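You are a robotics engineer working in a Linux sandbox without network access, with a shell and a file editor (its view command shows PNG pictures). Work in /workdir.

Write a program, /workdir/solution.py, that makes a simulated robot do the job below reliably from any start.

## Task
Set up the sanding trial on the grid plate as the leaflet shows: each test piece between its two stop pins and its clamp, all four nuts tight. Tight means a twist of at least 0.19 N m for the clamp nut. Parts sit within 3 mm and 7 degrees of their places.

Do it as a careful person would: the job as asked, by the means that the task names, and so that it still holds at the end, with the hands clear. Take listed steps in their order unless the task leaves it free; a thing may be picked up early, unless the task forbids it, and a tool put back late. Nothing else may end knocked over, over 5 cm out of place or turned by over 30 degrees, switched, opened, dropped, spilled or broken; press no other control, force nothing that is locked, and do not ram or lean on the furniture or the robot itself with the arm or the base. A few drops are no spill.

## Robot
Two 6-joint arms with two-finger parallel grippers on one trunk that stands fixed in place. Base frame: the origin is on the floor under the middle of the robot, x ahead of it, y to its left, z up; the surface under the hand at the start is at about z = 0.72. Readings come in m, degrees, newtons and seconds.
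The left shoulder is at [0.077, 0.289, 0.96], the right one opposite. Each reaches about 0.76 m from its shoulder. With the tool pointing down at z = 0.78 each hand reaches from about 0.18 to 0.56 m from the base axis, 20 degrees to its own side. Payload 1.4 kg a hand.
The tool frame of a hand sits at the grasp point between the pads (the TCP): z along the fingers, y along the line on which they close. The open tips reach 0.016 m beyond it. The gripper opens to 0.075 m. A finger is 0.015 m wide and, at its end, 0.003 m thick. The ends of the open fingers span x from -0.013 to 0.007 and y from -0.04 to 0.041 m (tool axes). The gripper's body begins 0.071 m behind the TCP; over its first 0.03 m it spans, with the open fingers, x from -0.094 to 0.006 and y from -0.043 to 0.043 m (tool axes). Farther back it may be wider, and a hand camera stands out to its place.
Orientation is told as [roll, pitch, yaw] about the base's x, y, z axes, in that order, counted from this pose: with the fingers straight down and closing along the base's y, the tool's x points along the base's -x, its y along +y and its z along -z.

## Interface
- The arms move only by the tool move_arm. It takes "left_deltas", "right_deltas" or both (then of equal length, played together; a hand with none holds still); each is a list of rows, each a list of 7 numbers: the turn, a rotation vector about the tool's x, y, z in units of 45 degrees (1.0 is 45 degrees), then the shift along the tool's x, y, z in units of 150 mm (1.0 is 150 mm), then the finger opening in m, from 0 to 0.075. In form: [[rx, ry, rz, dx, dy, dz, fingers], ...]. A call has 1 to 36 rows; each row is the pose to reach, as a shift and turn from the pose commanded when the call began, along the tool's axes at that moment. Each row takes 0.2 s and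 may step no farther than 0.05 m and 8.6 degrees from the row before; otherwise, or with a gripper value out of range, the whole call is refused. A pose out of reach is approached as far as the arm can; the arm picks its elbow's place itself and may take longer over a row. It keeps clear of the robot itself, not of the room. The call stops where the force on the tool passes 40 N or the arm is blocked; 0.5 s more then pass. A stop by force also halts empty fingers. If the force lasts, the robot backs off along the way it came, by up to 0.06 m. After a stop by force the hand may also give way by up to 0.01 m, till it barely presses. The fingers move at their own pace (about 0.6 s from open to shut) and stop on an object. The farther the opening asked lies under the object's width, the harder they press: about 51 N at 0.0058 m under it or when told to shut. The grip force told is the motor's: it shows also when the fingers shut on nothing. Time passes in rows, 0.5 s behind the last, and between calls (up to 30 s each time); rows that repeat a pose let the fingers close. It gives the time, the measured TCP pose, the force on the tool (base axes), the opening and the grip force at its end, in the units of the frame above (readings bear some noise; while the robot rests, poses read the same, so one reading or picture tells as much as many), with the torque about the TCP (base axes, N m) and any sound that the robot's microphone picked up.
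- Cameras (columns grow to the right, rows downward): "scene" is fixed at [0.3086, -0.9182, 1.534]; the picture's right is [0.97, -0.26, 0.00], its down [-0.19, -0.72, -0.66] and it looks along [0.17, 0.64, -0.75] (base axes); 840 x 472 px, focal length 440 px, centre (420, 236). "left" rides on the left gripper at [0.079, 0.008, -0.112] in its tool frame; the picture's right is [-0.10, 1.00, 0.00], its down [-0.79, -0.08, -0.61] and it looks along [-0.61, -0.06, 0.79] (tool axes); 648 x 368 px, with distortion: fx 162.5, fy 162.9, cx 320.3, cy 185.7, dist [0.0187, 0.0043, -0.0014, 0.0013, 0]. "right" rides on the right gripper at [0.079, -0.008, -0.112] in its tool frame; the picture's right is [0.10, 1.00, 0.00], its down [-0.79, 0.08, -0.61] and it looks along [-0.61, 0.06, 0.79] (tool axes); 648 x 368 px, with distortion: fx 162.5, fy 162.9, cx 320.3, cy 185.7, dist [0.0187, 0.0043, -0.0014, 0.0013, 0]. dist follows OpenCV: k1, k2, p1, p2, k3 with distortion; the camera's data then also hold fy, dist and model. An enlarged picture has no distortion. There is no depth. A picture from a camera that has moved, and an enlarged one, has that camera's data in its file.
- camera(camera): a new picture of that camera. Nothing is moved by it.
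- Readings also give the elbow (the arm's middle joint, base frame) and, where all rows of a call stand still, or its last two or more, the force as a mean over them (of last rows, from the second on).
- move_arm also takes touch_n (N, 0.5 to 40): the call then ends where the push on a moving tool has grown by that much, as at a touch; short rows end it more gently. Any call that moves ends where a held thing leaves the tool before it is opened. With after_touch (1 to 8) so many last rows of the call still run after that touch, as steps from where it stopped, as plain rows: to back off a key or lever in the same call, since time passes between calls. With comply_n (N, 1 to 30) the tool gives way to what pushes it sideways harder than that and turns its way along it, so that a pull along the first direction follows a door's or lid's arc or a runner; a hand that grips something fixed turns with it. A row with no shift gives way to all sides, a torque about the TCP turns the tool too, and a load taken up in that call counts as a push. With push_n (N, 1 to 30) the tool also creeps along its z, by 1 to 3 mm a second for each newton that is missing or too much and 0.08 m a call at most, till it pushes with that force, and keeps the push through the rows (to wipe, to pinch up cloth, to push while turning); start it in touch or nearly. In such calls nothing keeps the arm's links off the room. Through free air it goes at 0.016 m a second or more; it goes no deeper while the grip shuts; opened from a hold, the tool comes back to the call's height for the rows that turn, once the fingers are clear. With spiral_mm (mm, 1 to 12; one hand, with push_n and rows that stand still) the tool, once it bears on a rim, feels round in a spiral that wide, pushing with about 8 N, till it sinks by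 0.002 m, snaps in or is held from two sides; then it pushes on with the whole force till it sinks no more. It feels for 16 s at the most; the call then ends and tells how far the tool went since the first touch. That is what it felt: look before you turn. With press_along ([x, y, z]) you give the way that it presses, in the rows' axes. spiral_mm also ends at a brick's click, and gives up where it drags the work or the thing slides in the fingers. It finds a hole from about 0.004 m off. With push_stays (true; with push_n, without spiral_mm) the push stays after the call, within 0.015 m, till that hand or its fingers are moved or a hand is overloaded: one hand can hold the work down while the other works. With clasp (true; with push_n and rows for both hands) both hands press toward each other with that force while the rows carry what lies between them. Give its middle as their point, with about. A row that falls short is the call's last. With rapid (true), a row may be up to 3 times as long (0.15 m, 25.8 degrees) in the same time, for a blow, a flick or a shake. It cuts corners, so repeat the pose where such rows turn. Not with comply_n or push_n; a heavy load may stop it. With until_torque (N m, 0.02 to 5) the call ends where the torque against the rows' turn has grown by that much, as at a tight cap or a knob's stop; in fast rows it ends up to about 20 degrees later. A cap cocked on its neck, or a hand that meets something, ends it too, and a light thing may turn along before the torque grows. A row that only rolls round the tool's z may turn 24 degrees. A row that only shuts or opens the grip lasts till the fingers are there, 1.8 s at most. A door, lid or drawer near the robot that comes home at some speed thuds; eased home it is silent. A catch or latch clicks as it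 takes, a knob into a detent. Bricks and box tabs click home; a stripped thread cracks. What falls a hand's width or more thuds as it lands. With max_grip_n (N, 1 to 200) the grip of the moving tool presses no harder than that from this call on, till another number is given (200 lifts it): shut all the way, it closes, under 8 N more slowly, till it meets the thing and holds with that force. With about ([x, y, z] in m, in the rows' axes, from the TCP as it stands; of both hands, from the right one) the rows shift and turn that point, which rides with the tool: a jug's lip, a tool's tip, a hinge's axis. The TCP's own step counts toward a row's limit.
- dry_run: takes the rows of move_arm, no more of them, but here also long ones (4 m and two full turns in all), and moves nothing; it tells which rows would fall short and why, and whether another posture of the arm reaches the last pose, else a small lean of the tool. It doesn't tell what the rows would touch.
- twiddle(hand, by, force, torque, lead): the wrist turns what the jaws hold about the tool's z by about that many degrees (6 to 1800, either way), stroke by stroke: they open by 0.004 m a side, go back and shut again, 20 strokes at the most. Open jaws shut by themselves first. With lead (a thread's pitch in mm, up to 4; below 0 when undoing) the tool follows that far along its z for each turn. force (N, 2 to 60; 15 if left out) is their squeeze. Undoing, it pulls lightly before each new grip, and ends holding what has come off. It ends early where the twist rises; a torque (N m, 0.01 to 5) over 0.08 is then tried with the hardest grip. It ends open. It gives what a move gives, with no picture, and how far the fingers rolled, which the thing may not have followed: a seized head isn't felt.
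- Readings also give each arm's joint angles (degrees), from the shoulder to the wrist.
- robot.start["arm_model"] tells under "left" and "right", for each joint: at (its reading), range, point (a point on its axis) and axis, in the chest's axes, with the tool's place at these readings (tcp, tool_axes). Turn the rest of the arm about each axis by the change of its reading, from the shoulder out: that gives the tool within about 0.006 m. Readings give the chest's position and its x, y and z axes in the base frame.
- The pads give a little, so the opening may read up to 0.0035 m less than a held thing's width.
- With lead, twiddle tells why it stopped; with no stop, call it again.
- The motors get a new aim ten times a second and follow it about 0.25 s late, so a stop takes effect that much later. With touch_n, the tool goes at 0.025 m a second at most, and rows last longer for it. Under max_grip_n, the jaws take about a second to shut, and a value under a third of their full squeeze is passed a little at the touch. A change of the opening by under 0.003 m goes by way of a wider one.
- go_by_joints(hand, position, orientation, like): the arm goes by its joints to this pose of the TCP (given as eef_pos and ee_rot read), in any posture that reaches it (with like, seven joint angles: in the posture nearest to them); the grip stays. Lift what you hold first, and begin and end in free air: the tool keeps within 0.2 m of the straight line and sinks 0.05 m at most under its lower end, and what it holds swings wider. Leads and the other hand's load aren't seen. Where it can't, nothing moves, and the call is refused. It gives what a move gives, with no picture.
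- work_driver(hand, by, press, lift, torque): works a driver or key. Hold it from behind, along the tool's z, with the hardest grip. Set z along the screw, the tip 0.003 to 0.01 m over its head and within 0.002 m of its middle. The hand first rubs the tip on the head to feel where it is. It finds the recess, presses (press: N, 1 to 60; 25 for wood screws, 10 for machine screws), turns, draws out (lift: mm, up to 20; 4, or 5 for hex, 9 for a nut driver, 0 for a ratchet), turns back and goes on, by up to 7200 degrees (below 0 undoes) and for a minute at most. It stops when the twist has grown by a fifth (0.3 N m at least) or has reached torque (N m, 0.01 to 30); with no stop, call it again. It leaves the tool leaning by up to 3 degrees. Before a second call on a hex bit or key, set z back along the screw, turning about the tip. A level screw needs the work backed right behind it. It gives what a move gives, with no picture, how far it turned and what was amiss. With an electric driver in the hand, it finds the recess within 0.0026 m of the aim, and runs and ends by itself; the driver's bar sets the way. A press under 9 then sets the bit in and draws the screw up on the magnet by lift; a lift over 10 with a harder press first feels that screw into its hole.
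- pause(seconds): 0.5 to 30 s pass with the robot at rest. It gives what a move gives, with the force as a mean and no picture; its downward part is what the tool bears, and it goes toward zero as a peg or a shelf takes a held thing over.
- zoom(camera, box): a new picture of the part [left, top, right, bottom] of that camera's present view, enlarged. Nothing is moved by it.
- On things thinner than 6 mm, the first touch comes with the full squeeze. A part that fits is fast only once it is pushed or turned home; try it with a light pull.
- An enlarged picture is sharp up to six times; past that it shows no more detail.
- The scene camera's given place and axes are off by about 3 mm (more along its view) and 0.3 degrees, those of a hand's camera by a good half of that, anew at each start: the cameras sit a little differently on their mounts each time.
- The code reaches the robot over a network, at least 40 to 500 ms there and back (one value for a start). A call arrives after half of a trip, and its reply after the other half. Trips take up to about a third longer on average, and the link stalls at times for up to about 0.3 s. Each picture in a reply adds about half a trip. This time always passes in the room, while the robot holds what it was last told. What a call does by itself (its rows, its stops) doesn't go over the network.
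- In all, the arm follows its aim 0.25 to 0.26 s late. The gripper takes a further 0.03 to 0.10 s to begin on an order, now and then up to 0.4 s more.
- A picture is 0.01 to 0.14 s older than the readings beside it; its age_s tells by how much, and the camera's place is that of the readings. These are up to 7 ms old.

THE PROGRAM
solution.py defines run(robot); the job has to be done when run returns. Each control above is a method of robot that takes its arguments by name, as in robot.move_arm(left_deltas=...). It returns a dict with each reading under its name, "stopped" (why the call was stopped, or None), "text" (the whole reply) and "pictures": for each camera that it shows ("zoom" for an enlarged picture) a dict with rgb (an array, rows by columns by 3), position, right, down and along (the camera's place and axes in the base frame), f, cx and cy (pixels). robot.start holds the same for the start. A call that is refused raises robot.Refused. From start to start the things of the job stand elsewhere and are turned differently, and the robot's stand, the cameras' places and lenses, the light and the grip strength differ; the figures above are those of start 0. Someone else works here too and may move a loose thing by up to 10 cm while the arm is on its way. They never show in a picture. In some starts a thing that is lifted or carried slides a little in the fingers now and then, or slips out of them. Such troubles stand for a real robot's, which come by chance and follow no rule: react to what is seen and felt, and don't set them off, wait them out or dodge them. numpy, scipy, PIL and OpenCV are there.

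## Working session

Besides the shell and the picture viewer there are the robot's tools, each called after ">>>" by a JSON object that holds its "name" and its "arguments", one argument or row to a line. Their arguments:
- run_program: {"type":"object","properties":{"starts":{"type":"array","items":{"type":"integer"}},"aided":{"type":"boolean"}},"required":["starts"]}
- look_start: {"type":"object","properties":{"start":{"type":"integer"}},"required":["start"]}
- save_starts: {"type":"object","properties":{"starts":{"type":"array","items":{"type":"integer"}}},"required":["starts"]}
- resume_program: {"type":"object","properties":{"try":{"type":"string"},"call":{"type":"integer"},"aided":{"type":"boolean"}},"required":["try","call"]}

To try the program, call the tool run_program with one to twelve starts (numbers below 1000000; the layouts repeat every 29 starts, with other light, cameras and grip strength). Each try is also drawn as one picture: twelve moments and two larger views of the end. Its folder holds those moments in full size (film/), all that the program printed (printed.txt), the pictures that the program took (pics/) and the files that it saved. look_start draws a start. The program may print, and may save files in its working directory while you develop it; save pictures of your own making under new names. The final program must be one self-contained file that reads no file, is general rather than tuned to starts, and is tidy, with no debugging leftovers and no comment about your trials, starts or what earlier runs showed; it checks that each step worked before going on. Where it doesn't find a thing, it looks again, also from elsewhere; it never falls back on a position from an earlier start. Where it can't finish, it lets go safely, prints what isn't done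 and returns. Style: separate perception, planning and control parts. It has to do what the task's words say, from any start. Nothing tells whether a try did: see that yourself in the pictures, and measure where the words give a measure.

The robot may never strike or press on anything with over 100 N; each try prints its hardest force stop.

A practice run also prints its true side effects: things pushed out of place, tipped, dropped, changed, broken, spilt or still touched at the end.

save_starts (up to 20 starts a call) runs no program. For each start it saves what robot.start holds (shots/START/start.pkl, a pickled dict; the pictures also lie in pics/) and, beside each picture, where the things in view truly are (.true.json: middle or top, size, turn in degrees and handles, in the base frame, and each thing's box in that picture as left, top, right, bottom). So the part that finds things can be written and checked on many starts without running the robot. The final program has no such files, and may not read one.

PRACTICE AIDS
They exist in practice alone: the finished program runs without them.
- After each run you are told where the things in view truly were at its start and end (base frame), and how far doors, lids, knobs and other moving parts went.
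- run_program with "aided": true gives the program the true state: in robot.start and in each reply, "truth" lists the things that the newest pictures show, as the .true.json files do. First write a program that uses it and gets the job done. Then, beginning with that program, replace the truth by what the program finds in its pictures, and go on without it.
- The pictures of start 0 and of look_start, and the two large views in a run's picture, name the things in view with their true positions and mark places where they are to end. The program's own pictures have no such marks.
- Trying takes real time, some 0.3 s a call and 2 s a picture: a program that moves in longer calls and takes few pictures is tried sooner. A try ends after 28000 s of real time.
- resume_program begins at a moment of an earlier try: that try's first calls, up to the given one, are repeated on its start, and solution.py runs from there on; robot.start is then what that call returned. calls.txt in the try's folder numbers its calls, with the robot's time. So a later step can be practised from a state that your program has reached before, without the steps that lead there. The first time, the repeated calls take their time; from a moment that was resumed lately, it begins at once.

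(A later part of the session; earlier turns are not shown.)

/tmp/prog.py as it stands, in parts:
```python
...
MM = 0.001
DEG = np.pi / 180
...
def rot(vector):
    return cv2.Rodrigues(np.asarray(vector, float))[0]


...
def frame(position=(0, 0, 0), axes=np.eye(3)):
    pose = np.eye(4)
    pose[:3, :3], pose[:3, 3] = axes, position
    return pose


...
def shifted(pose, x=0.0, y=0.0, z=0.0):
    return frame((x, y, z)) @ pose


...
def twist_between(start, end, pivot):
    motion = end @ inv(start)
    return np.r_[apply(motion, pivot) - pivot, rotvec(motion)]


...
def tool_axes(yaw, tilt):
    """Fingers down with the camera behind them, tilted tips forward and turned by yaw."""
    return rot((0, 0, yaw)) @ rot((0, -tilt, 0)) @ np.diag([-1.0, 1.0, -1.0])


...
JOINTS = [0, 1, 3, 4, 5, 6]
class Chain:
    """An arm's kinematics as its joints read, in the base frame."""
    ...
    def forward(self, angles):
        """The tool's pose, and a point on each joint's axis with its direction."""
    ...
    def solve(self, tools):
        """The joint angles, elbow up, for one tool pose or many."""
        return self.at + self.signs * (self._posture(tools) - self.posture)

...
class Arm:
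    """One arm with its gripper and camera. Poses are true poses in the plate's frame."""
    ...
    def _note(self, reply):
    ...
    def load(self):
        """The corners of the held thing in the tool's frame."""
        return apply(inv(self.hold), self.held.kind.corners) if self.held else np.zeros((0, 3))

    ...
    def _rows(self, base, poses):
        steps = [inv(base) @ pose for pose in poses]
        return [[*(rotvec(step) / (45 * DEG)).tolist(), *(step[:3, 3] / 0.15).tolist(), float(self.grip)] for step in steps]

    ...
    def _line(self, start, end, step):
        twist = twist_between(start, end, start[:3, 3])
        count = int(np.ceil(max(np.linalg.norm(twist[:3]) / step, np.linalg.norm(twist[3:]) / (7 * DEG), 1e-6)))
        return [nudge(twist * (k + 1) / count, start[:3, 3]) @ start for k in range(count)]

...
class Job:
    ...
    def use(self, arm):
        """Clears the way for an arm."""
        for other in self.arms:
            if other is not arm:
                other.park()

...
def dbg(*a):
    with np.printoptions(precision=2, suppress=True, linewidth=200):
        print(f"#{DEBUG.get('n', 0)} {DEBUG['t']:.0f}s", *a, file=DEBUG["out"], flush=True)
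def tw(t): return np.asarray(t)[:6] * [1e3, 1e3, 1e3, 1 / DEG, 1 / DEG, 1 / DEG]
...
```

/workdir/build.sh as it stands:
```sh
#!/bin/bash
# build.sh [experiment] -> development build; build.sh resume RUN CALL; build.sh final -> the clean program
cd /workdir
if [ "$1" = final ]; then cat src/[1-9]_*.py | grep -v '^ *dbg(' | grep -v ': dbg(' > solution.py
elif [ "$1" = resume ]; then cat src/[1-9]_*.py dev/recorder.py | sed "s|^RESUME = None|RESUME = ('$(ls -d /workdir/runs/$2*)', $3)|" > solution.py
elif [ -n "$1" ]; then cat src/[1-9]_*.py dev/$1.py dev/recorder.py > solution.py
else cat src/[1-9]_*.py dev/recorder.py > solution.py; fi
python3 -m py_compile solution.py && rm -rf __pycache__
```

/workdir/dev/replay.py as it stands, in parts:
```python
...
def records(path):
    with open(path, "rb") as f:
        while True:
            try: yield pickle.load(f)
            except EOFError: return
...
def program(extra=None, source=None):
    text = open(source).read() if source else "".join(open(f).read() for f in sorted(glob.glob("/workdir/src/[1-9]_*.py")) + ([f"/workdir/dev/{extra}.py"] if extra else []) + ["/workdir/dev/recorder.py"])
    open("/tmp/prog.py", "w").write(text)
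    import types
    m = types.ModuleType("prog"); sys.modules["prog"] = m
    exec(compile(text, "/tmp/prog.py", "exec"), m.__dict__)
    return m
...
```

```bash
cd /workdir && cat > dev/exp4.py <<'EOF'
def run(robot):
    R = Arm(robot, "right"); ch = R.chain
    st = {"cmd": R.read.copy()}
    def go(qs, tag):
        poses = [ch.forward(q)[0] for q in qs]
        r = R._note(robot.move_arm(right_deltas=R._rows(st["cmd"], poses))); st["cmd"] = poses[-1]
        dbg("DATA", tag, *np.round(qs[-1] / DEG, 3), *np.array(r["right_joint angles"])[JOINTS], *np.round(R.angles / DEG, 3), *np.round((R.read[:3, 3] - poses[-1][:3, 3]) * 1e3, 2))
    def far(q, tag):
        q0 = ch.solve(st["cmd"]); n = int(np.abs(q - q0).max() / (2.5 * DEG)) + 1
        go([q0 + (q - q0) * (k + 1) / n for k in range(n)], tag)
    rng = np.random.default_rng(0)
    for name, goal in (("mid", frame((.42, -.25, .86), tool_axes(0, 10 * DEG))), ("far", frame((.55, -.1, .86), tool_axes(0.3, 20 * DEG)))):
        q = ch.solve(goal); far(q, name + "_go")
        s = np.array([0.5, 1, -1, 1, 0.5, 0.5]) * 0.2 * DEG
        for d in [1] * 15 + [-1] * 30 + [1] * 22:
            q = q + d * s; go([q], name + "_ramp")
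        q = ch.solve(goal)
        for k in range(6):
            g = q + rng.normal(size=6) * 0.5 * DEG
            far(g + rng.choice([-1, 1], 6) * 3 * DEG, name + "_away"); far(g, name + "_back")
            amp = np.array([0.5, 2, 2, 1.2, 0.6, 0.6]) * DEG * [1, 1, -1, 1, 1, 1]
            go([g + amp * (1 - i // 2 / 8) * (-1) ** (i // 2) * 0.9 for i in range(16)] + [g], name + "_dither")
        for k in range(6):
            g = q + rng.normal(size=6) * 0.1 * DEG
            far(g + np.array([1, -4, -3, 5, 1, 1]) * DEG, name + "_up"); far(g, name + "_down")
EOF
./build.sh exp4
```

```text
(no output)
```

>>> {"name": "run_program", "arguments": {
  "starts": [12]
}}

```text
start 12: the program ran to its end; ended at 241 s after 196 calls; force stops 0; side effects: none; picture: runs/013_start12/film.png
truly, at the start (base frame, m): beech test piece middle [0.269, 0.15, 0.734], turned -106.0 degrees; stop pin middle [0.571, -0.215, 0.743], turned -108.0 degrees; stop pin middle [0.559, -0.253, 0.743], turned -108.0 degrees; side clamp middle [0.221, -0.32, 0.725], turned -104.0 degrees; primed test piece middle [0.253, 0.237, 0.734], turned -84.0 degrees; stop pin middle [0.546, -0.291, 0.743], turned -108.0 degrees; stop pin middle [0.534, -0.329, 0.743], turned -108.0 degrees; side clamp middle [0.266, -0.452, 0.725], turned -86.0 degrees; brass test piece middle [0.57, 0.036, 0.734], turned -52.0 degrees; stop pin middle [0.609, -0.227, 0.743], turned -108.0 degrees; stop pin middle [0.597, -0.265, 0.743], turned -108.0 degrees; side clamp middle [0.304, -0.324, 0.725], turned -84.0 degrees; lacquered test piece middle [0.449, 0.142, 0.734], turned -69.0 degrees; stop pin middle [0.584, -0.303, 0.743], turned -108.0 degrees; stop pin middle [0.572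, -0.341, 0.743], turned -108.0 degrees; side clamp middle [0.452, -0.347, 0.725], turned -2.0 degrees
truly, at the end (base frame, m): beech test piece middle [0.269, 0.15, 0.734], turned -106.0 degrees; stop pin middle [0.571, -0.215, 0.743], turned -108.0 degrees; stop pin middle [0.559, -0.253, 0.743], turned -108.0 degrees; side clamp middle [0.221, -0.32, 0.725], turned -104.0 degrees; primed test piece middle [0.253, 0.237, 0.734], turned -84.0 degrees; stop pin middle [0.546, -0.291, 0.743], turned -108.0 degrees; stop pin middle [0.534, -0.329, 0.743], turned -108.0 degrees; side clamp middle [0.266, -0.452, 0.725], turned -86.0 degrees; brass test piece middle [0.57, 0.036, 0.734], turned -52.0 degrees; stop pin middle [0.609, -0.227, 0.743], turned -108.0 degrees; stop pin middle [0.597, -0.265, 0.743], turned -108.0 degrees; side clamp middle [0.304, -0.324, 0.725], turned -84.0 degrees; lacquered test piece middle [0.449, 0.142, 0.734], turned -69.0 degrees; stop pin middle [0.584, -0.303, 0.743], turned -108.0 degrees; stop pin middle [0.572, -0.341, 0.743], turned -108.0 degrees; side clamp middle [0.452, -0.347, 0.725], turned -2.0 degrees
```

```bash
cd /workdir && cat > dev/m6.py <<'EOF'
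import sys, numpy as np
import matplotlib; matplotlib.use("Agg"); import matplotlib.pyplot as plt
np.set_printoptions(precision=2, suppress=True, linewidth=200)
rows = [l.split()[3:] for l in open(sys.argv[1]) if " DATA " in l]
tags = [r[0] for r in rows]; D = np.array([[float(x) for x in r[1:]] for r in rows])
fig, ax = plt.subplots(2, 6, figsize=(20, 8))
for i, name in enumerate(("mid", "far")):
    k = [n for n, t in enumerate(tags) if t in (name + "_ramp", name + "_go")]
    for j in range(6):
        ax[i, j].plot(D[k, j], D[k, 6 + j] - D[k, j], ".-"); ax[i, j].plot(D[k, j], D[k, 12 + j] - D[k, j], ".-", alpha=.4); ax[i, j].grid()
plt.tight_layout(); plt.savefig("pics/ramp.png", dpi=80)
for t, d in zip(tags, D):
    if "ramp" not in t: print(t.ljust(12), d[6:12] - d[:6], d[18:])
EOF
python3 -c "import matplotlib" && python3 dev/m6.py runs/013_start12/dbg.txt
```

```text
Traceback (most recent call last):
  File "<string>", line 1, in <module>
    import matplotlib
ModuleNotFoundError: No module named 'matplotlib'
```

```bash
cd /workdir && cat > dev/plot.py <<'EOF'
import numpy as np, cv2
COL = [(200, 60, 0), (0, 120, 255), (0, 160, 0), (160, 0, 160), (0, 0, 0), (0, 0, 220)]
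def panel(series, title="", w=330, h=300, lines=True):
    im = np.full((h, w, 3), 255, np.uint8)
    xs = np.concatenate([s[0] for s in series]); ys = np.concatenate([s[1] for s in series])
    x0, x1, y0, y1 = xs.min(), xs.max() + 1e-9, min(ys.min(), 0), max(ys.max(), 0) + 1e-9
    P = lambda x, y: (int(40 + (x - x0) / (x1 - x0) * (w - 50)), int(h - 25 - (y - y0) / (y1 - y0) * (h - 45)))
    cv2.line(im, P(x0, 0), P(x1, 0), (180, 180, 180))
    if x0 < 0 < x1: cv2.line(im, P(0, y0), P(0, y1), (180, 180, 180))
    for (x, y), c in zip(series, COL):
        pts = [P(a, b) for a, b in zip(x, y)]
        for p in pts: cv2.circle(im, p, 2, c, -1)
        if lines: cv2.polylines(im, [np.array(pts)], False, c, 1, cv2.LINE_AA)
    T = lambda s, p: cv2.putText(im, s, p, 0, 0.4, (0, 0, 0), 1, cv2.LINE_AA)
    T("%.2f" % y1, (0, 24)); T("%.2f" % y0, (0, h - 25)); T("%.1f" % x0, (35, h - 8)); T("%.1f" % x1, (w - 45, h - 8)); T(title, (60, 12))
    return im
def save(panels, cols, name):
    while len(panels) % cols: panels.append(np.full_like(panels[0], 255))
    cv2.imwrite(f"/workdir/pics/{name}.png", np.vstack([np.hstack(panels[i:i + cols]) for i in range(0, len(panels), cols)]))
EOF
cat > dev/m6.py <<'EOF'
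import sys, numpy as np; sys.path.insert(0, "/workdir/dev")
from plot import *
np.set_printoptions(precision=2, suppress=True, linewidth=200)
rows = [l.split()[3:] for l in open(sys.argv[1]) if " DATA " in l]
tags = [r[0] for r in rows]; D = np.array([[float(x) for x in r[1:]] for r in rows])
ps = []
for i, name in enumerate(("mid", "far")):
    k = [n for n, t in enumerate(tags) if t in (name + "_ramp", name + "_go")]
    for j in range(6): ps.append(panel([(D[k, j], D[k, 6 + j] - D[k, j]), (D[k, j], D[k, 12 + j] - D[k, j])], f"{name} J{j+1}", 270, 300))
save(ps, 6, "ramp")
for t, d in zip(tags, D):
    if "ramp" not in t: print(t.ljust(12), d[6:12] - d[:6], d[18:])
EOF
python3 dev/m6.py runs/013_start12/dbg.txt
```

```text
mid_go       [-0.17  0.41 -1.11  0.61 -0.12 -0.33] [3.41 0.   1.89]
mid_away     [-0.13 -0.42  0.17 -0.44 -0.35 -0.31] [1.24 0.66 1.1 ]
mid_back     [ 0.07  0.48  0.27 -0.04  0.15  0.39] [-2.24  0.67 -4.02]
mid_dither   [-0.03  0.08  0.07 -0.24 -0.05 -0.11] [ 0.76  0.57 -0.72]
mid_away     [-0.14  0.02  1.16 -1.02  0.19 -0.11] [-1.65 -1.44 -5.1 ]
mid_back     [ 0.26 -0.38  0.16 -0.12 -0.31  0.29] [-0.42  3.19  1.66]
mid_dither   [ 0.06 -0.18  0.36 -0.42  0.09 -0.01] [-0.12  0.69 -0.44]
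mid_away     [-0.28 -0.71  0.05  0.33  0.11 -0.61] [ 0.43 -2.44  4.  ]
mid_back     [-0.17  0.39 -0.25  0.33 -0.09  0.19] [-0.36 -0.31 -1.72]
mid_dither   [-0.17  0.19  0.35 -0.57  0.01 -0.21] [ 0.04 -0.51 -2.52]
mid_away     [-0.31  0.04 -0.32 -0.48  0.28  0.25] [ 4.65 -0.6   0.51]
mid_back     [ 0.19  1.04 -0.42  0.42 -0.12 -0.05] [-0.83  2.02 -4.34]
mid_dither   [-0.11  0.24 -0.02 -0.18 -0.02 -0.05] [ 0.97 -0.18 -1.34]
mid_away     [-0.34  0.18 -0.51  0.07 -0.19  0.21] [ 3.17 -0.59  0.8 ]
mid_back     [ 0.36  0.48  0.19 -0.43  0.41  0.01] [-0.29  1.65 -3.91]
mid_dither   [-0.04  0.18 -0.01 -0.03  0.01  0.11] [ 0.11  0.25 -1.11]
mid_away     [-0.11  0.58 -0.69 -0.09  0.02  0.09] [ 3.26 -0.16 -1.19]
mid_back     [-0.21 -0.22 -0.09  0.41 -0.48 -0.41] [-0.75  0.08  1.24]
mid_dither   [-0.11  0.18 -0.19  0.11  0.12 -0.11] [ 0.65 -0.62 -0.26]
mid_up       [-0.24  0.57 -0.26  0.04 -0.   -0.07] [ 1.01 -1.18 -2.03]
mid_down     [ 0.06 -0.13 -0.46  0.24  0.4   0.23] [ 1.85 -0.3   2.4 ]
mid_up       [-0.32  0.33  0.01 -0.14  0.05 -0.21] [ 0.55 -1.61 -2.11]
mid_down     [ 0.28 -0.17 -0.69  0.46  0.35  0.39] [1.96 2.37 3.7 ]
mid_up       [ 0.07  0.18  0.12  0.03 -0.03  0.  ] [-0.68  0.51 -1.62]
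mid_down     [ 0.37 -0.42  0.12 -0.17  0.38  0.7 ] [0.81 2.52 2.25]
mid_up       [-0.27  0.67  0.2  -0.66 -0.45 -0.22] [ 0.59 -0.22 -5.25]
mid_down     [ 0.23 -0.43  0.    0.04  0.45  0.57] [0.73 1.06 2.46]
mid_up       [-0.27  0.11  0.77 -0.42 -0.38 -0.22] [-2.11 -0.93 -3.78]
mid_down     [ 0.23 -0.19 -0.83  0.68  0.42  0.38] [2.12 1.37 3.87]
mid_up       [-0.34  0.15 -0.07 -0.02 -0.45 -0.4 ] [ 0.25 -0.69 -1.01]
mid_down     [ 0.26  0.05 -0.57  0.18  0.45  0.1 ] [2.62 1.09 1.8 ]
far_go       [-0.4   0.13 -0.74  0.34 -0.17 -0.08] [ 2.99 -2.42  2.47]
far_away     [ 0.14 -0.26 -0.33  0.31  0.41  0.3 ] [0.42 1.4  3.46]
far_back     [-0.16  1.14 -1.23  0.91 -0.09 -0.1 ] [-0.24 -0.94 -4.89]
far_dither   [-0.16  0.04 -0.63  0.31  0.01 -0.2 ] [ 1.86 -0.54  2.51]
far_away     [-0.1  -0.22 -0.94  0.72 -0.43 -0.22] [1.61 1.6  5.94]
far_back     [ 0.1  -0.22  1.06 -0.38  0.57  0.38] [-2.43 -0.73 -3.54]
far_dither   [-0.1  -0.32  0.16 -0.08 -0.03 -0.02] [ 0.47 -0.03  1.56]
far_away     [-0.38  0.33 -1.25  0.59  0.27 -0.28] [ 3.58 -3.05  2.35]
far_back     [ 0.22  1.23 -1.55  0.28 -0.23  0.02] [ 2.16  4.11 -3.66]
far_dither   [ 0.02 -0.07  0.45 -0.22  0.07  0.02] [-0.74  0.21 -1.86]
far_away     [ 0.03  0.7  -0.23  0.05  0.21  0.08] [ 0.16  0.02 -5.16]
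far_back     [-0.37  0.3  -1.93  0.95 -0.19 -0.32] [ 4.62 -0.68  6.09]
far_dither   [-0.07  0.01  0.27 -0.35 -0.09  0.08] [ 0.22 -0.18 -1.61]
far_away     [ 0.41  0.2   0.44 -0.34 -0.15 -0.22] [-1.84  3.93 -4.32]
far_back     [-0.09 -0.1  -1.26  0.66  0.15  0.18] [2.98 0.4  6.89]
far_dither   [-0.09 -0.2   0.64 -0.55  0.05 -0.22] [ 0.08 -0.4  -1.31]
far_away     [-0.23  0.73  0.08 -0.18 -0.08  0.25] [ 0.22 -0.79 -6.79]
far_back     [-0.12 -0.77  0.58 -0.48  0.12 -0.55] [ 1.43 -1.29  4.48]
far_dither   [-0.03 -0.27  0.38 -0.28 -0.08 -0.05] [0.03 0.71 0.98]
far_up       [-0.14  0.36  0.65 -0.45 -0.29 -0.39] [-0.59 -1.06 -6.1 ]
far_down     [ 0.06 -0.84  0.65 -0.05  0.41  0.21] [-0.95 -0.44  4.27]
far_up       [-0.38 -0.98  2.94 -1.91 -0.47 -0.33] [-1.3  -2.74 -4.89]
far_down     [ 0.23 -1.38  1.84 -0.91  0.23 -0.03] [-1.97  0.72  4.17]
far_up       [-0.13 -0.66  2.17 -1.42 -0.22 -0.35] [-1.48 -1.66 -4.6 ]
far_down     [-0.23 -1.26  1.67 -1.02  0.08  0.05] [ 0.21 -2.    3.29]
far_up       [-0.25  0.85 -0.23  0.15 -0.28 -0.43] [ 0.18 -1.04 -6.54]
far_down     [ 0.25 -0.65  0.47 -0.05  0.42  0.27] [-1.56  1.55  2.68]
far_up       [-0.07  0.34  0.35 -0.06  0.04 -0.22] [-0.92 -0.85 -4.51]
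far_down     [ 0.03 -0.47  0.25 -0.06  0.24  0.28] [0.18 0.24 3.03]
far_up       [-0.07  0.84 -0.6   0.14 -0.17 -0.26] [ 1.02  0.24 -4.48]
far_down     [ 0.04 -0.26 -0.3   0.54  0.22  0.24] [-0.51  0.66  3.56]
```

View /workdir/pics/ramp.png

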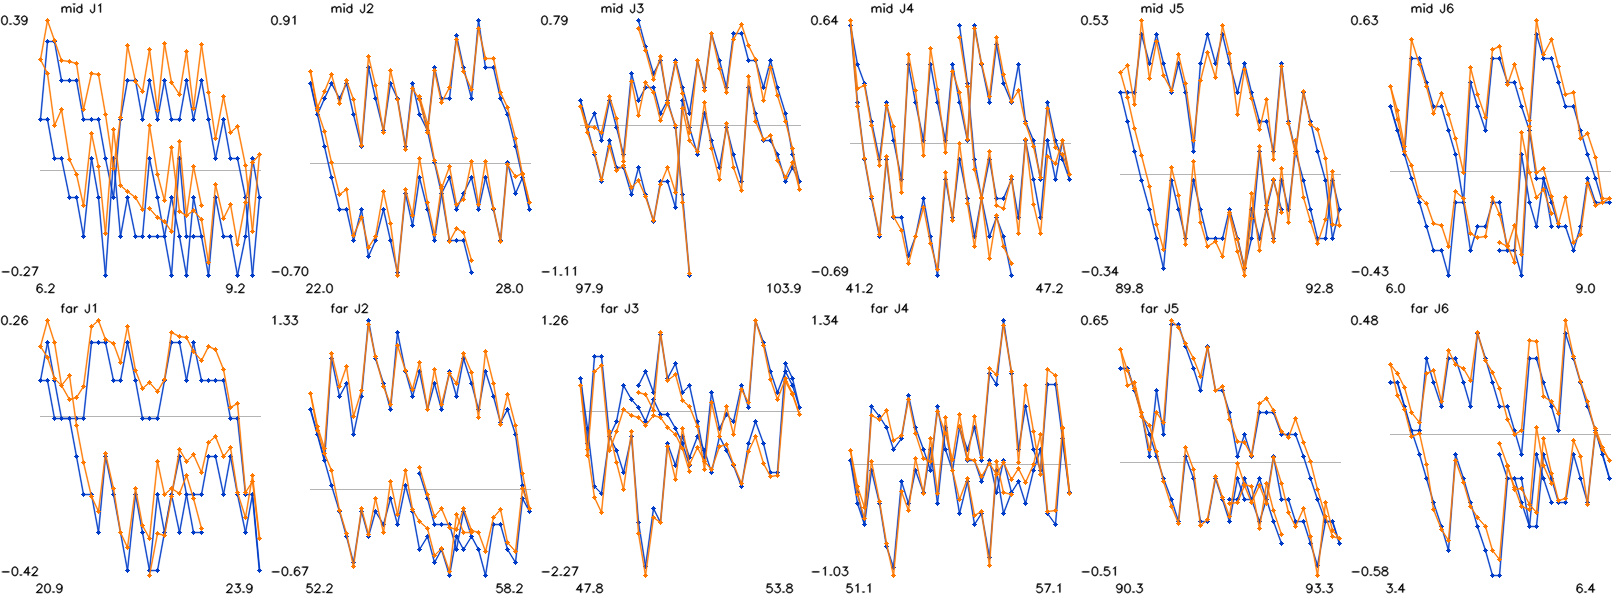

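```bash
cd /workdir && cat > dev/m7.py <<'EOF'
import sys; sys.path.insert(0,'/workdir/dev')
from replay import *
m = program(); globals().update({k: v for k, v in m.__dict__.items() if not k.startswith("_")})
from plot import *
np.set_printoptions(precision=2, suppress=True, linewidth=220)
folder = glob.glob("/workdir/runs/" + sys.argv[1] + "*")[0]
st = next(records(folder + "/calls.pkl"))
ch = Chain(st["arm_model"]["right"], frame(st["chest position"], np.array(st["chest axes"]).T))
rows = [l.split()[3:] for l in open(folder + "/dbg.txt") if " DATA " in l]
tags = [r[0] for r in rows]; D = np.array([[float(x) for x in r[1:]] for r in rows])
ps = []
for name in ("mid", "far"):
    k = [n for n, t in enumerate(tags) if t in (name + "_ramp", name + "_go")]
    E = []
    for d in D[k]:
        a, b = ch.forward(d[:6] * DEG)[0], ch.forward(d[12:18] * DEG)[0]
        R = np.kron(np.eye(2), rot((0, 0, -d[0] * DEG)))
        E.append(tw(R @ twist_between(a, b, a[:3, 3])))
    E = np.array(E)
    for j in range(6): ps.append(panel([(np.arange(len(E)), E[:, j])], f"{name} " + "radial lateral z rx ry rz".split()[j], 270, 300))
    if name == "far":
        for d, e in list(zip(D[k], E))[:40]: print(d[:6], d[6:12], e)
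save(ps, 6, "ramp")
EOF
python3 dev/m7.py 013
```

```text
[22.4  55.17 50.84 54.06 91.77  4.88] [22.  55.3 50.1 54.4 91.6  4.8] [ 1.86 -3.36  2.49  0.16 -0.32 -0.32]
[22.5  55.37 50.64 54.26 91.87  4.98] [22.1 55.3 50.2 54.3 91.7  4.8] [ 2.08 -2.42  2.99  0.13 -0.5  -0.13]
[22.6  55.57 50.44 54.46 91.97  5.08] [22.3 55.3 50.2 54.5 91.9  4.9] [ 1.56 -2.79  3.48  0.02 -0.48 -0.07]
[22.7  55.77 50.24 54.66 92.07  5.18] [22.5 55.5 50.2 54.5 91.9  5. ] [ 1.69 -1.59  2.58  0.1  -0.48  0.06]
[22.8  55.97 50.04 54.86 92.17  5.28] [22.7 55.7 50.  54.9 92.1  4.9] [ 0.82 -0.71  3.07 -0.   -0.36  0.22]
[22.9  56.17 49.84 55.06 92.27  5.38] [22.7 55.7 50.  54.8 92.1  5. ] [ 1.19 -0.79  3.16  0.07 -0.46  0.25]
[23.   56.37 49.64 55.26 92.37  5.48] [22.8 56.2 49.5 55.3 92.4  5.4] [ 1.07 -0.99  2.35 -0.03 -0.34 -0.09]
[23.1  56.57 49.44 55.46 92.47  5.58] [22.9 56.2 49.5 55.2 92.3  5.4] [ 1.5  -1.2   3.34  0.03 -0.53  0.04]
[23.2  56.77 49.24 55.66 92.57  5.68] [23.1 56.3 49.4 55.5 92.4  5.4] [ 1.04 -0.16  3.32  0.13 -0.43  0.26]
[23.3  56.97 49.04 55.86 92.67  5.78] [23.2 56.3 49.4 55.5 92.4  5.5] [ 1.49  0.16  4.3   0.19 -0.62  0.29]
[23.4  57.17 48.84 56.06 92.77  5.88] [23.2 56.9 48.7 56.  92.5  5.8] [ 1.68 -0.38  3.39  0.19 -0.51 -0.02]
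[23.5  57.37 48.64 56.26 92.87  5.98] [23.4 57.1 48.3 56.4 92.5  5.8] [ 1.46  0.14  3.87  0.29 -0.41  0.11]
[23.6  57.57 48.44 56.46 92.97  6.08] [23.4 57.1 49.2 56.  92.5  5.8] [-0.18 -0.57  0.75  0.4  -0.21  0.23]
[23.7  57.77 48.24 56.66 93.07  6.18] [23.4 57.2 49.  56.1 92.8  6.2] [ 0.32 -1.9   1.83  0.18 -0.37 -0.24]
[23.8  57.97 48.04 56.86 93.17  6.28] [23.6 57.9 47.6 57.1 92.9  6.2] [ 1.23 -0.56  2.81  0.28 -0.27 -0.01]
[23.9  58.17 47.84 57.06 93.27  6.38] [23.5 58.  48.3 56.8 92.9  6.2] [-0.18 -2.01 -0.32  0.3  -0.06 -0.12]
[23.8  57.97 48.04 56.86 93.17  6.28] [23.6 58.  47.8 57.1 92.9  6.2] [ 0.65 -0.63  1.31  0.3  -0.07 -0.01]
[23.7  57.77 48.24 56.66 93.07  6.18] [23.5 58.2 47.2 57.4 92.8  6.2] [ 0.77 -1.11  1.03  0.24  0.13 -0.14]
[23.6  57.57 48.44 56.46 92.97  6.08] [23.6 58.2 47.3 57.2 92.8  6.2] [ 0.96  0.78 -0.15  0.16  0.22 -0.06]
[23.5  57.37 48.64 56.26 92.87  5.98] [23.5 57.9 48.3 56.2 92.8  6.2] [ 0.68  0.37 -3.03  0.06  0.12 -0.19]
[23.4  57.17 48.84 56.06 92.77  5.88] [23.5 57.9 48.3 56.2 92.8  6.2] [ 0.25  1.12 -4.01  0.01  0.41 -0.21]
[23.3  56.97 49.04 55.86 92.67  5.78] [23.4 57.9 48.2 56.4 92.8  6.2] [-0.37  1.4  -4.59 -0.05  0.71 -0.34]
[23.2  56.77 49.24 55.66 92.57  5.68] [23.3 57.4 48.9 55.8 92.7  5.7] [ 0.1   1.44 -3.58 -0.08  0.3   0.07]
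[23.1  56.57 49.44 55.46 92.47  5.58] [23.2 57.4 47.9 56.3 92.6  5.7] [ 2.03  1.07 -0.16 -0.09  0.08 -0.03]
[23.   56.37 49.64 55.26 92.37  5.48] [23.2 57.4 47.5 56.6 92.6  5.7] [ 2.47  1.02  1.15 -0.17  0.08 -0.05]
[22.9  56.17 49.84 55.06 92.27  5.38] [23.  56.9 48.5 55.8 92.5  5.7] [ 1.46  1.37 -0.44 -0.15  0.17 -0.25]
[22.8  55.97 50.04 54.86 92.17  5.28] [23.  56.9 48.5 55.7 92.4  5.6] [ 1.31  1.47 -0.93 -0.13  0.26 -0.24]
[22.7  55.77 50.24 54.66 92.07  5.18] [22.9 56.4 49.8 54.7 92.1  5.1] [ 0.69  1.98 -3.42 -0.03  0.23  0.19]
[22.6  55.57 50.44 54.46 91.97  5.08] [22.7 56.4 49.7 54.8 92.1  5.1] [ 0.61  0.64 -3.82 -0.09  0.43  0.07]
[22.5  55.37 50.64 54.26 91.87  4.98] [22.5 56.  50.3 54.4 91.9  5.1] [-0.22  0.37 -4.31 -0.07  0.42 -0.03]
[22.4  55.17 50.84 54.06 91.77  4.88] [22.4 56.1 50.2 54.4 92.   5. ] [-0.48  0.41 -5.4  -0.12  0.71 -0.16]
[22.3  54.97 51.04 53.86 91.67  4.78] [22.3 55.7 50.7 53.8 92.   5. ] [ 0.65 -0.11 -4.4  -0.24  0.31 -0.28]
[22.2  54.77 51.24 53.66 91.57  4.68] [22.3 55.7 50.7 53.8 91.9  5. ] [ 0.27  0.41 -4.9  -0.2   0.5  -0.28]
[22.1  54.57 51.44 53.46 91.47  4.58] [22.3 55.8 50.6 54.  92.   5. ] [-0.51  0.99 -6.3  -0.35  0.81 -0.34]
[22.   54.37 51.64 53.26 91.37  4.48] [22.1 55.  51.3 53.2 91.7  4.6] [ 0.91  0.37 -3.4  -0.29  0.19 -0.2 ]
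[21.9  54.17 51.84 53.06 91.27  4.38] [22.  55.  51.3 53.2 91.7  4.6] [ 0.43  0.62 -4.81 -0.35  0.39 -0.23]
[21.8  53.97 52.04 52.86 91.17  4.28] [22.  55.  51.3 53.2 91.7  4.6] [ 0.26  0.53 -5.7  -0.4   0.59 -0.26]
[21.7  53.77 52.24 52.66 91.07  4.18] [21.9 55.1 51.2 53.3 91.7  4.5] [-0.32  0.82 -6.82 -0.45  0.88 -0.29]
[21.6  53.57 52.44 52.46 90.97  4.08] [21.8 54.3 52.  52.7 91.6  4.2] [ 0.03  0.42 -4.22 -0.56  0.48 -0.12]
[21.5  53.37 52.64 52.26 90.87  3.98] [21.5 53.8 52.5 52.4 91.   4.2] [-0.32  0.41 -3.43 -0.07  0.44 -0.24]
```

View /workdir/pics/ramp.png

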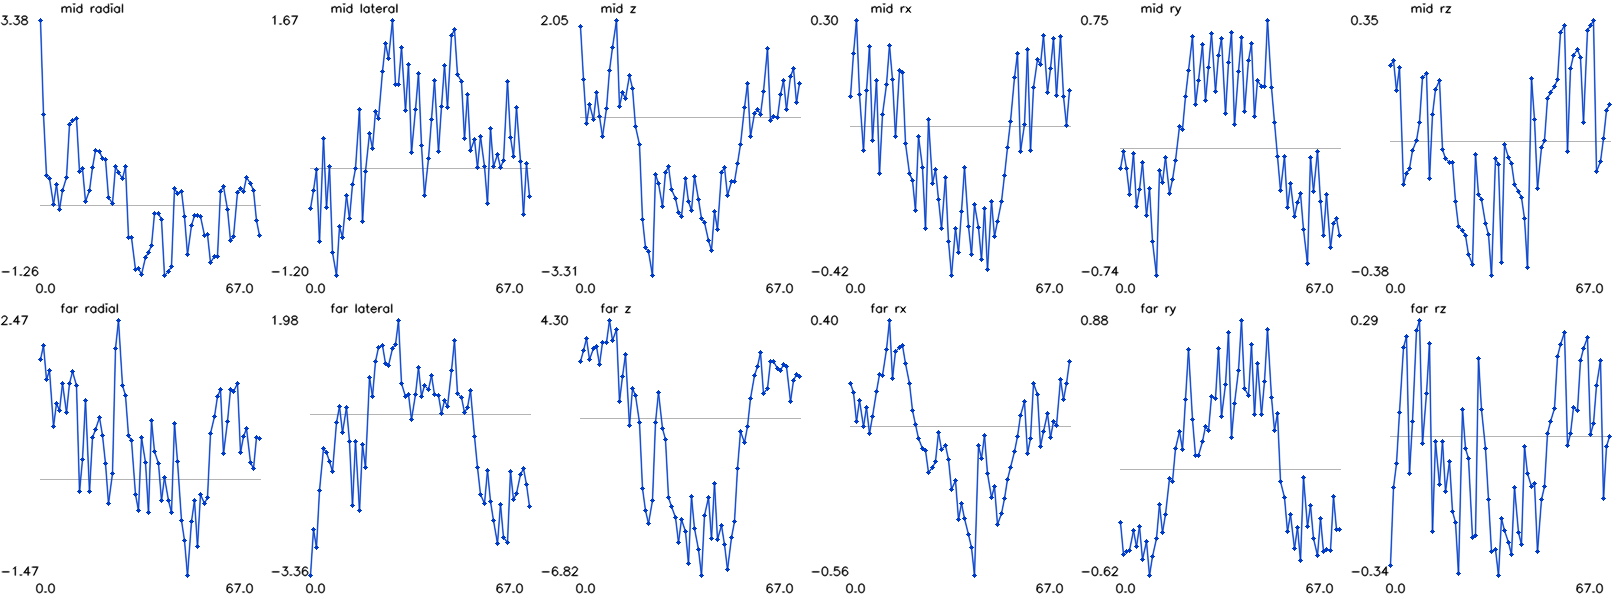

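```bash
cd /workdir && cat > dev/exp5.py <<'EOF'
def run(robot):
    R = Arm(robot, "right"); ch = R.chain
    st = {"cmd": R.read.copy()}
    def go(poses, tag, **o):
        r = R._note(robot.move_arm(right_deltas=R._rows(st["cmd"], poses), **o)); st["cmd"] = poses[-1]
        dbg("DATA", tag, *np.round(tw(twist_between(poses[-1], R.read, poses[-1][:3, 3])), 2), *R.force, r["time_s"])
    top = frame((.45, -.289, .90), tool_axes(0, 10 * DEG))
    def reset(): go(R._line(st["cmd"], shifted(top, z=.02), .03) + R._line(shifted(top, z=.02), top, .005), "reset")
    for tag, step, rows, count, o in (("s0.1", .1, 1, 25, {}), ("s0.3", .3, 1, 25, {}), ("s1", 1, 1, 25, {}), ("s3", 3, 1, 25, {}), ("r10x0.3", .3, 10, 20, {}),
                                      ("r4x1", 1, 4, 20, {}), ("touch3", 3, 1, 20, {"touch_n": 30}), ("still", 0, 5, 15, {})):
        reset()
        for k in range(count):
            go([shifted(st["cmd"], z=-step * MM * (i + 1)) for i in range(rows)], tag, **o)
EOF
./build.sh exp5
cat > dev/m8.py <<'EOF'
import sys, numpy as np, glob; sys.path.insert(0, "/workdir/dev")
from plot import *
np.set_printoptions(precision=2, suppress=True, linewidth=200)
rows = [l.split()[3:] for l in open(glob.glob("/workdir/runs/" + sys.argv[1] + "*")[0] + "/dbg.txt") if " DATA " in l]
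tags = [r[0] for r in rows]; D = np.array([[float(x) for x in r[1:]] for r in rows]); ps = []
for name in dict.fromkeys(tags):
    E = D[[t == name for t in tags]]
    print(name.ljust(10), "mean", E[:, :6].mean(0), "sd", E[:, :6].std(0), "step sd", np.diff(E[:, :6], axis=0).std(0))
    ps.append(panel([(np.arange(len(E)), E[:, j]) for j in range(3)], name, 320, 280))
save(ps, 5, "ramp")
EOF
```

```text
(no output)
```

>>> {"name": "run_program", "arguments": {
  "starts": [12]
}}

```text
start 12: the program ran to its end; ended at 241 s after 183 calls; force stops 0; side effects: none; picture: runs/014_start12/film.png
truly, at the start (base frame, m): beech test piece middle [0.269, 0.15, 0.734], turned -106.0 degrees; stop pin middle [0.571, -0.215, 0.743], turned -108.0 degrees; stop pin middle [0.559, -0.253, 0.743], turned -108.0 degrees; side clamp middle [0.221, -0.32, 0.725], turned -104.0 degrees; primed test piece middle [0.253, 0.237, 0.734], turned -84.0 degrees; stop pin middle [0.546, -0.291, 0.743], turned -108.0 degrees; stop pin middle [0.534, -0.329, 0.743], turned -108.0 degrees; side clamp middle [0.266, -0.452, 0.725], turned -86.0 degrees; brass test piece middle [0.57, 0.036, 0.734], turned -52.0 degrees; stop pin middle [0.609, -0.227, 0.743], turned -108.0 degrees; stop pin middle [0.597, -0.265, 0.743], turned -108.0 degrees; side clamp middle [0.304, -0.324, 0.725], turned -84.0 degrees; lacquered test piece middle [0.449, 0.142, 0.734], turned -69.0 degrees; stop pin middle [0.584, -0.303, 0.743], turned -108.0 degrees; stop pin middle [0.572, -0.341, 0.743], turned -108.0 degrees; side clamp middle [0.452, -0.347, 0.725], turned -2.0 degrees
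truly, at the end (base frame, m): beech test piece middle [0.269, 0.15, 0.734], turned -106.0 degrees; stop pin middle [0.571, -0.215, 0.743], turned -108.0 degrees; stop pin middle [0.559, -0.253, 0.743], turned -108.0 degrees; side clamp middle [0.221, -0.32, 0.725], turned -104.0 degrees; primed test piece middle [0.253, 0.237, 0.734], turned -84.0 degrees; stop pin middle [0.546, -0.291, 0.743], turned -108.0 degrees; stop pin middle [0.534, -0.329, 0.743], turned -108.0 degrees; brass test piece middle [0.57, 0.036, 0.734], turned -52.0 degrees; stop pin middle [0.609, -0.227, 0.743], turned -108.0 degrees; stop pin middle [0.597, -0.265, 0.743], turned -108.0 degrees; side clamp middle [0.304, -0.324, 0.725], turned -84.0 degrees; lacquered test piece middle [0.449, 0.142, 0.734], turned -69.0 degrees; stop pin middle [0.584, -0.303, 0.743], turned -108.0 degrees; stop pin middle [0.572, -0.341, 0.743], turned -108.0 degrees; side clamp middle [0.452, -0.347, 0.725], turned -2.0 degrees; clamp nut middle [0.202, -0.512, 0.728], turned -59.0 degrees
```

```bash
cd /workdir && python3 dev/m8.py 014
```

```text
reset      mean [ 0.24  0.88  0.55  0.3  -0.1   0.1 ] sd [0.91 0.39 1.37 0.1  0.12 0.05] step sd [1.17 0.54 1.87 0.05 0.2  0.08]
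s0.1       mean [ 0.08  0.98  1.23  0.4  -0.04  0.17] sd [0.28 0.28 0.36 0.05 0.06 0.02] step sd [0.21 0.27 0.2  0.05 0.07 0.03]
s0.3       mean [-0.37  0.87  1.14  0.34  0.02  0.09] sd [0.44 0.26 0.75 0.04 0.12 0.04] step sd [0.25 0.36 0.46 0.04 0.04 0.04]
s1         mean [-0.95  0.89  1.51  0.3  -0.14  0.08] sd [0.63 0.39 0.92 0.02 0.16 0.05] step sd [0.58 0.44 0.6  0.03 0.09 0.05]
s3         mean [-0.32  0.89  1.94  0.3  -0.28  0.05] sd [0.57 0.44 0.66 0.   0.08 0.04] step sd [0.72 0.69 0.64 0.   0.12 0.07]
r10x0.3    mean [-0.02  0.7   0.36  0.3  -0.17  0.06] sd [0.65 0.31 0.85 0.   0.1  0.04] step sd [0.95 0.47 1.19 0.   0.16 0.06]
r4x1       mean [ 0.51  0.48  0.72  0.21 -0.26  0.05] sd [0.67 0.37 0.61 0.02 0.09 0.05] step sd [0.85 0.52 0.62 0.02 0.12 0.05]
touch3     mean [ 0.59  0.49  0.55  0.2  -0.26  0.08] sd [0.61 0.49 0.68 0.   0.08 0.06] step sd [0.62 0.44 0.73 0.   0.12 0.06]
still      mean [ 0.46 -0.03 -0.72  0.2  -0.07  0.03] sd [0.12 0.04 0.18 0.   0.04 0.  ] step sd [0.05 0.03 0.05 0.   0.03 0.  ]
```

View /workdir/pics/ramp.png

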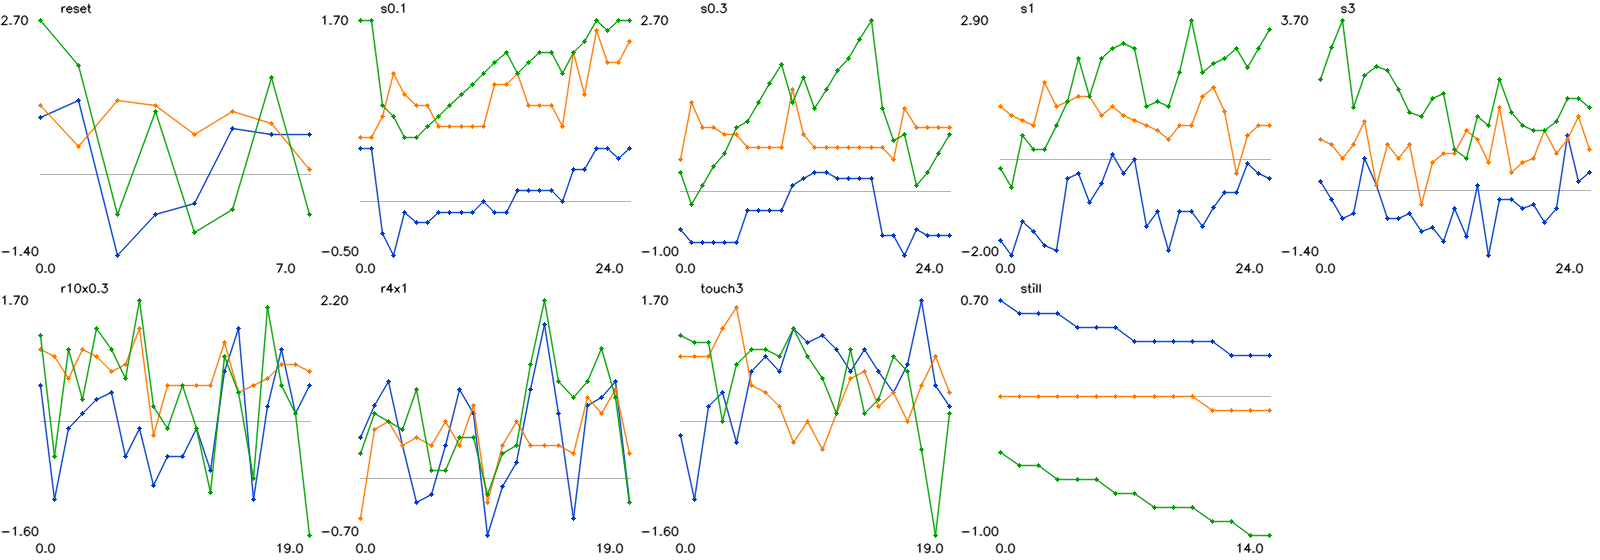

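```bash
cd /workdir && cat > dev/exp6.py <<'EOF'
def run(robot):
    import json
    out = []
    for side in ("left",):
        R = Arm(robot, side); ch = R.chain
        for bearing in (-75, -50, -25, 0, 30):
            for z in (0.735, 0.80):
                for tilt in (-30, 0, 30):
                    for turn in (-90, -45, 0, 45, 90):
                        poses = []
                        for r in np.arange(0.40, 0.05, -0.01):
                            p = ch.shoulder + r * np.array([np.cos(bearing * DEG), np.sin(bearing * DEG), 0]); p[2] = z
                            poses.append(frame(p, tool_axes((bearing + turn) * DEG, tilt * DEG)))
                        try:
                            r = robot.dry_run(**{side + "_deltas": R._rows(R.read, poses)})
                            out.append((bearing, z, tilt, turn, r["text"], [p.tolist() for p in poses]))
                        except robot.Refused as e:
                            out.append((bearing, z, tilt, turn, "REFUSED " + str(e), []))
    json.dump(out, open("scan.json", "w"))
EOF
./build.sh exp6
```

```text
(no output)
```

>>> {"name": "run_program", "arguments": {
  "starts": [12]
}}

```text
start 12: the program ran to its end; ended at 32 s after 150 calls; force stops 0; side effects: none; picture: runs/015_start12/film.png
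truly, at the start (base frame, m): beech test piece middle [0.269, 0.15, 0.734], turned -106.0 degrees; stop pin middle [0.571, -0.215, 0.743], turned -108.0 degrees; stop pin middle [0.559, -0.253, 0.743], turned -108.0 degrees; side clamp middle [0.221, -0.32, 0.725], turned -104.0 degrees; primed test piece middle [0.253, 0.237, 0.734], turned -84.0 degrees; stop pin middle [0.546, -0.291, 0.743], turned -108.0 degrees; stop pin middle [0.534, -0.329, 0.743], turned -108.0 degrees; side clamp middle [0.266, -0.452, 0.725], turned -86.0 degrees; brass test piece middle [0.57, 0.036, 0.734], turned -52.0 degrees; stop pin middle [0.609, -0.227, 0.743], turned -108.0 degrees; stop pin middle [0.597, -0.265, 0.743], turned -108.0 degrees; side clamp middle [0.304, -0.324, 0.725], turned -84.0 degrees; lacquered test piece middle [0.449, 0.142, 0.734], turned -69.0 degrees; stop pin middle [0.584, -0.303, 0.743], turned -108.0 degrees; stop pin middle [0.572, -0.341, 0.743], turned -108.0 degrees; side clamp middle [0.452, -0.347, 0.725], turned -2.0 degrees
truly, at the end (base frame, m): beech test piece middle [0.269, 0.15, 0.734], turned -106.0 degrees; stop pin middle [0.571, -0.215, 0.743], turned -108.0 degrees; stop pin middle [0.559, -0.253, 0.743], turned -108.0 degrees; side clamp middle [0.221, -0.32, 0.725], turned -104.0 degrees; primed test piece middle [0.253, 0.237, 0.734], turned -84.0 degrees; stop pin middle [0.546, -0.291, 0.743], turned -108.0 degrees; stop pin middle [0.534, -0.329, 0.743], turned -108.0 degrees; side clamp middle [0.266, -0.452, 0.725], turned -86.0 degrees; brass test piece middle [0.57, 0.036, 0.734], turned -52.0 degrees; stop pin middle [0.609, -0.227, 0.743], turned -108.0 degrees; stop pin middle [0.597, -0.265, 0.743], turned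 -108.0 degrees; side clamp middle [0.304, -0.324, 0.725], turned -84.0 degrees; lacquered test piece middle [0.449, 0.142, 0.734], turned -69.0 degrees; stop pin middle [0.584, -0.303, 0.743], turned -108.0 degrees; stop pin middle [0.572, -0.341, 0.743], turned -108.0 degrees; side clamp middle [0.452, -0.347, 0.725], turned -2.0 degrees
```

```bash
cd /workdir && python3 -c "
import json
d=json.load(open('runs/015_start12/scan.json'))
for x in d[90:96]: print(x[:4], x[4][:900]); print()
"
```

```text
[0, 0.735, -30, -90] left hand would fall short: row 25, 26, 27, 28, 29, 30, 31, 32, 33, 34, 35 (row 25: the arm would meet the robot's body; short by 0.004 m and 0.0 degrees; no clear posture reaches the last pose from here)

[0, 0.735, -30, -45] left hand would fall short: row 29, 30, 31, 32, 33, 34, 35 (row 29: the arm would meet the robot's body; short by 0.008 m and 0.0 degrees; no clear posture reaches the last pose from here)

[0, 0.735, -30, 0] left hand would fall short: row 1, 2, 3, 4, 34, 35 (row 1: joint 4 at its end (1 is at the shoulder); short by 0.051 m and 6.0 degrees; no clear posture reaches the last pose from here; it does with the tool turned by [0.0, 15.0, 0.0] degrees about the base axes)

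[0, 0.735, -30, 45] left hand would fall short: row 29, 30, 31, 32, 33, 34, 35 (row 29: the arm would meet the robot's body; short by 0.008 m and 0.0 degrees; no clear posture reaches the last pose from here)

[0, 0.735, -30, 90] left hand would fall short: row 25, 26, 27, 28, 29, 30, 31, 32, 33, 34, 35 (row 25: the arm would meet the robot's body; short by 0.006 m and 0.0 degrees; no clear posture reaches the last pose from here)

[0, 0.735, 0, -90] left hand would fall short: row 25, 26, 27, 28, 29, 30, 31, 32, 33, 34, 35 (row 25: the arm would meet the robot's body; short by 0.006 m and 0.0 degrees; no clear posture reaches the last pose from here)
```

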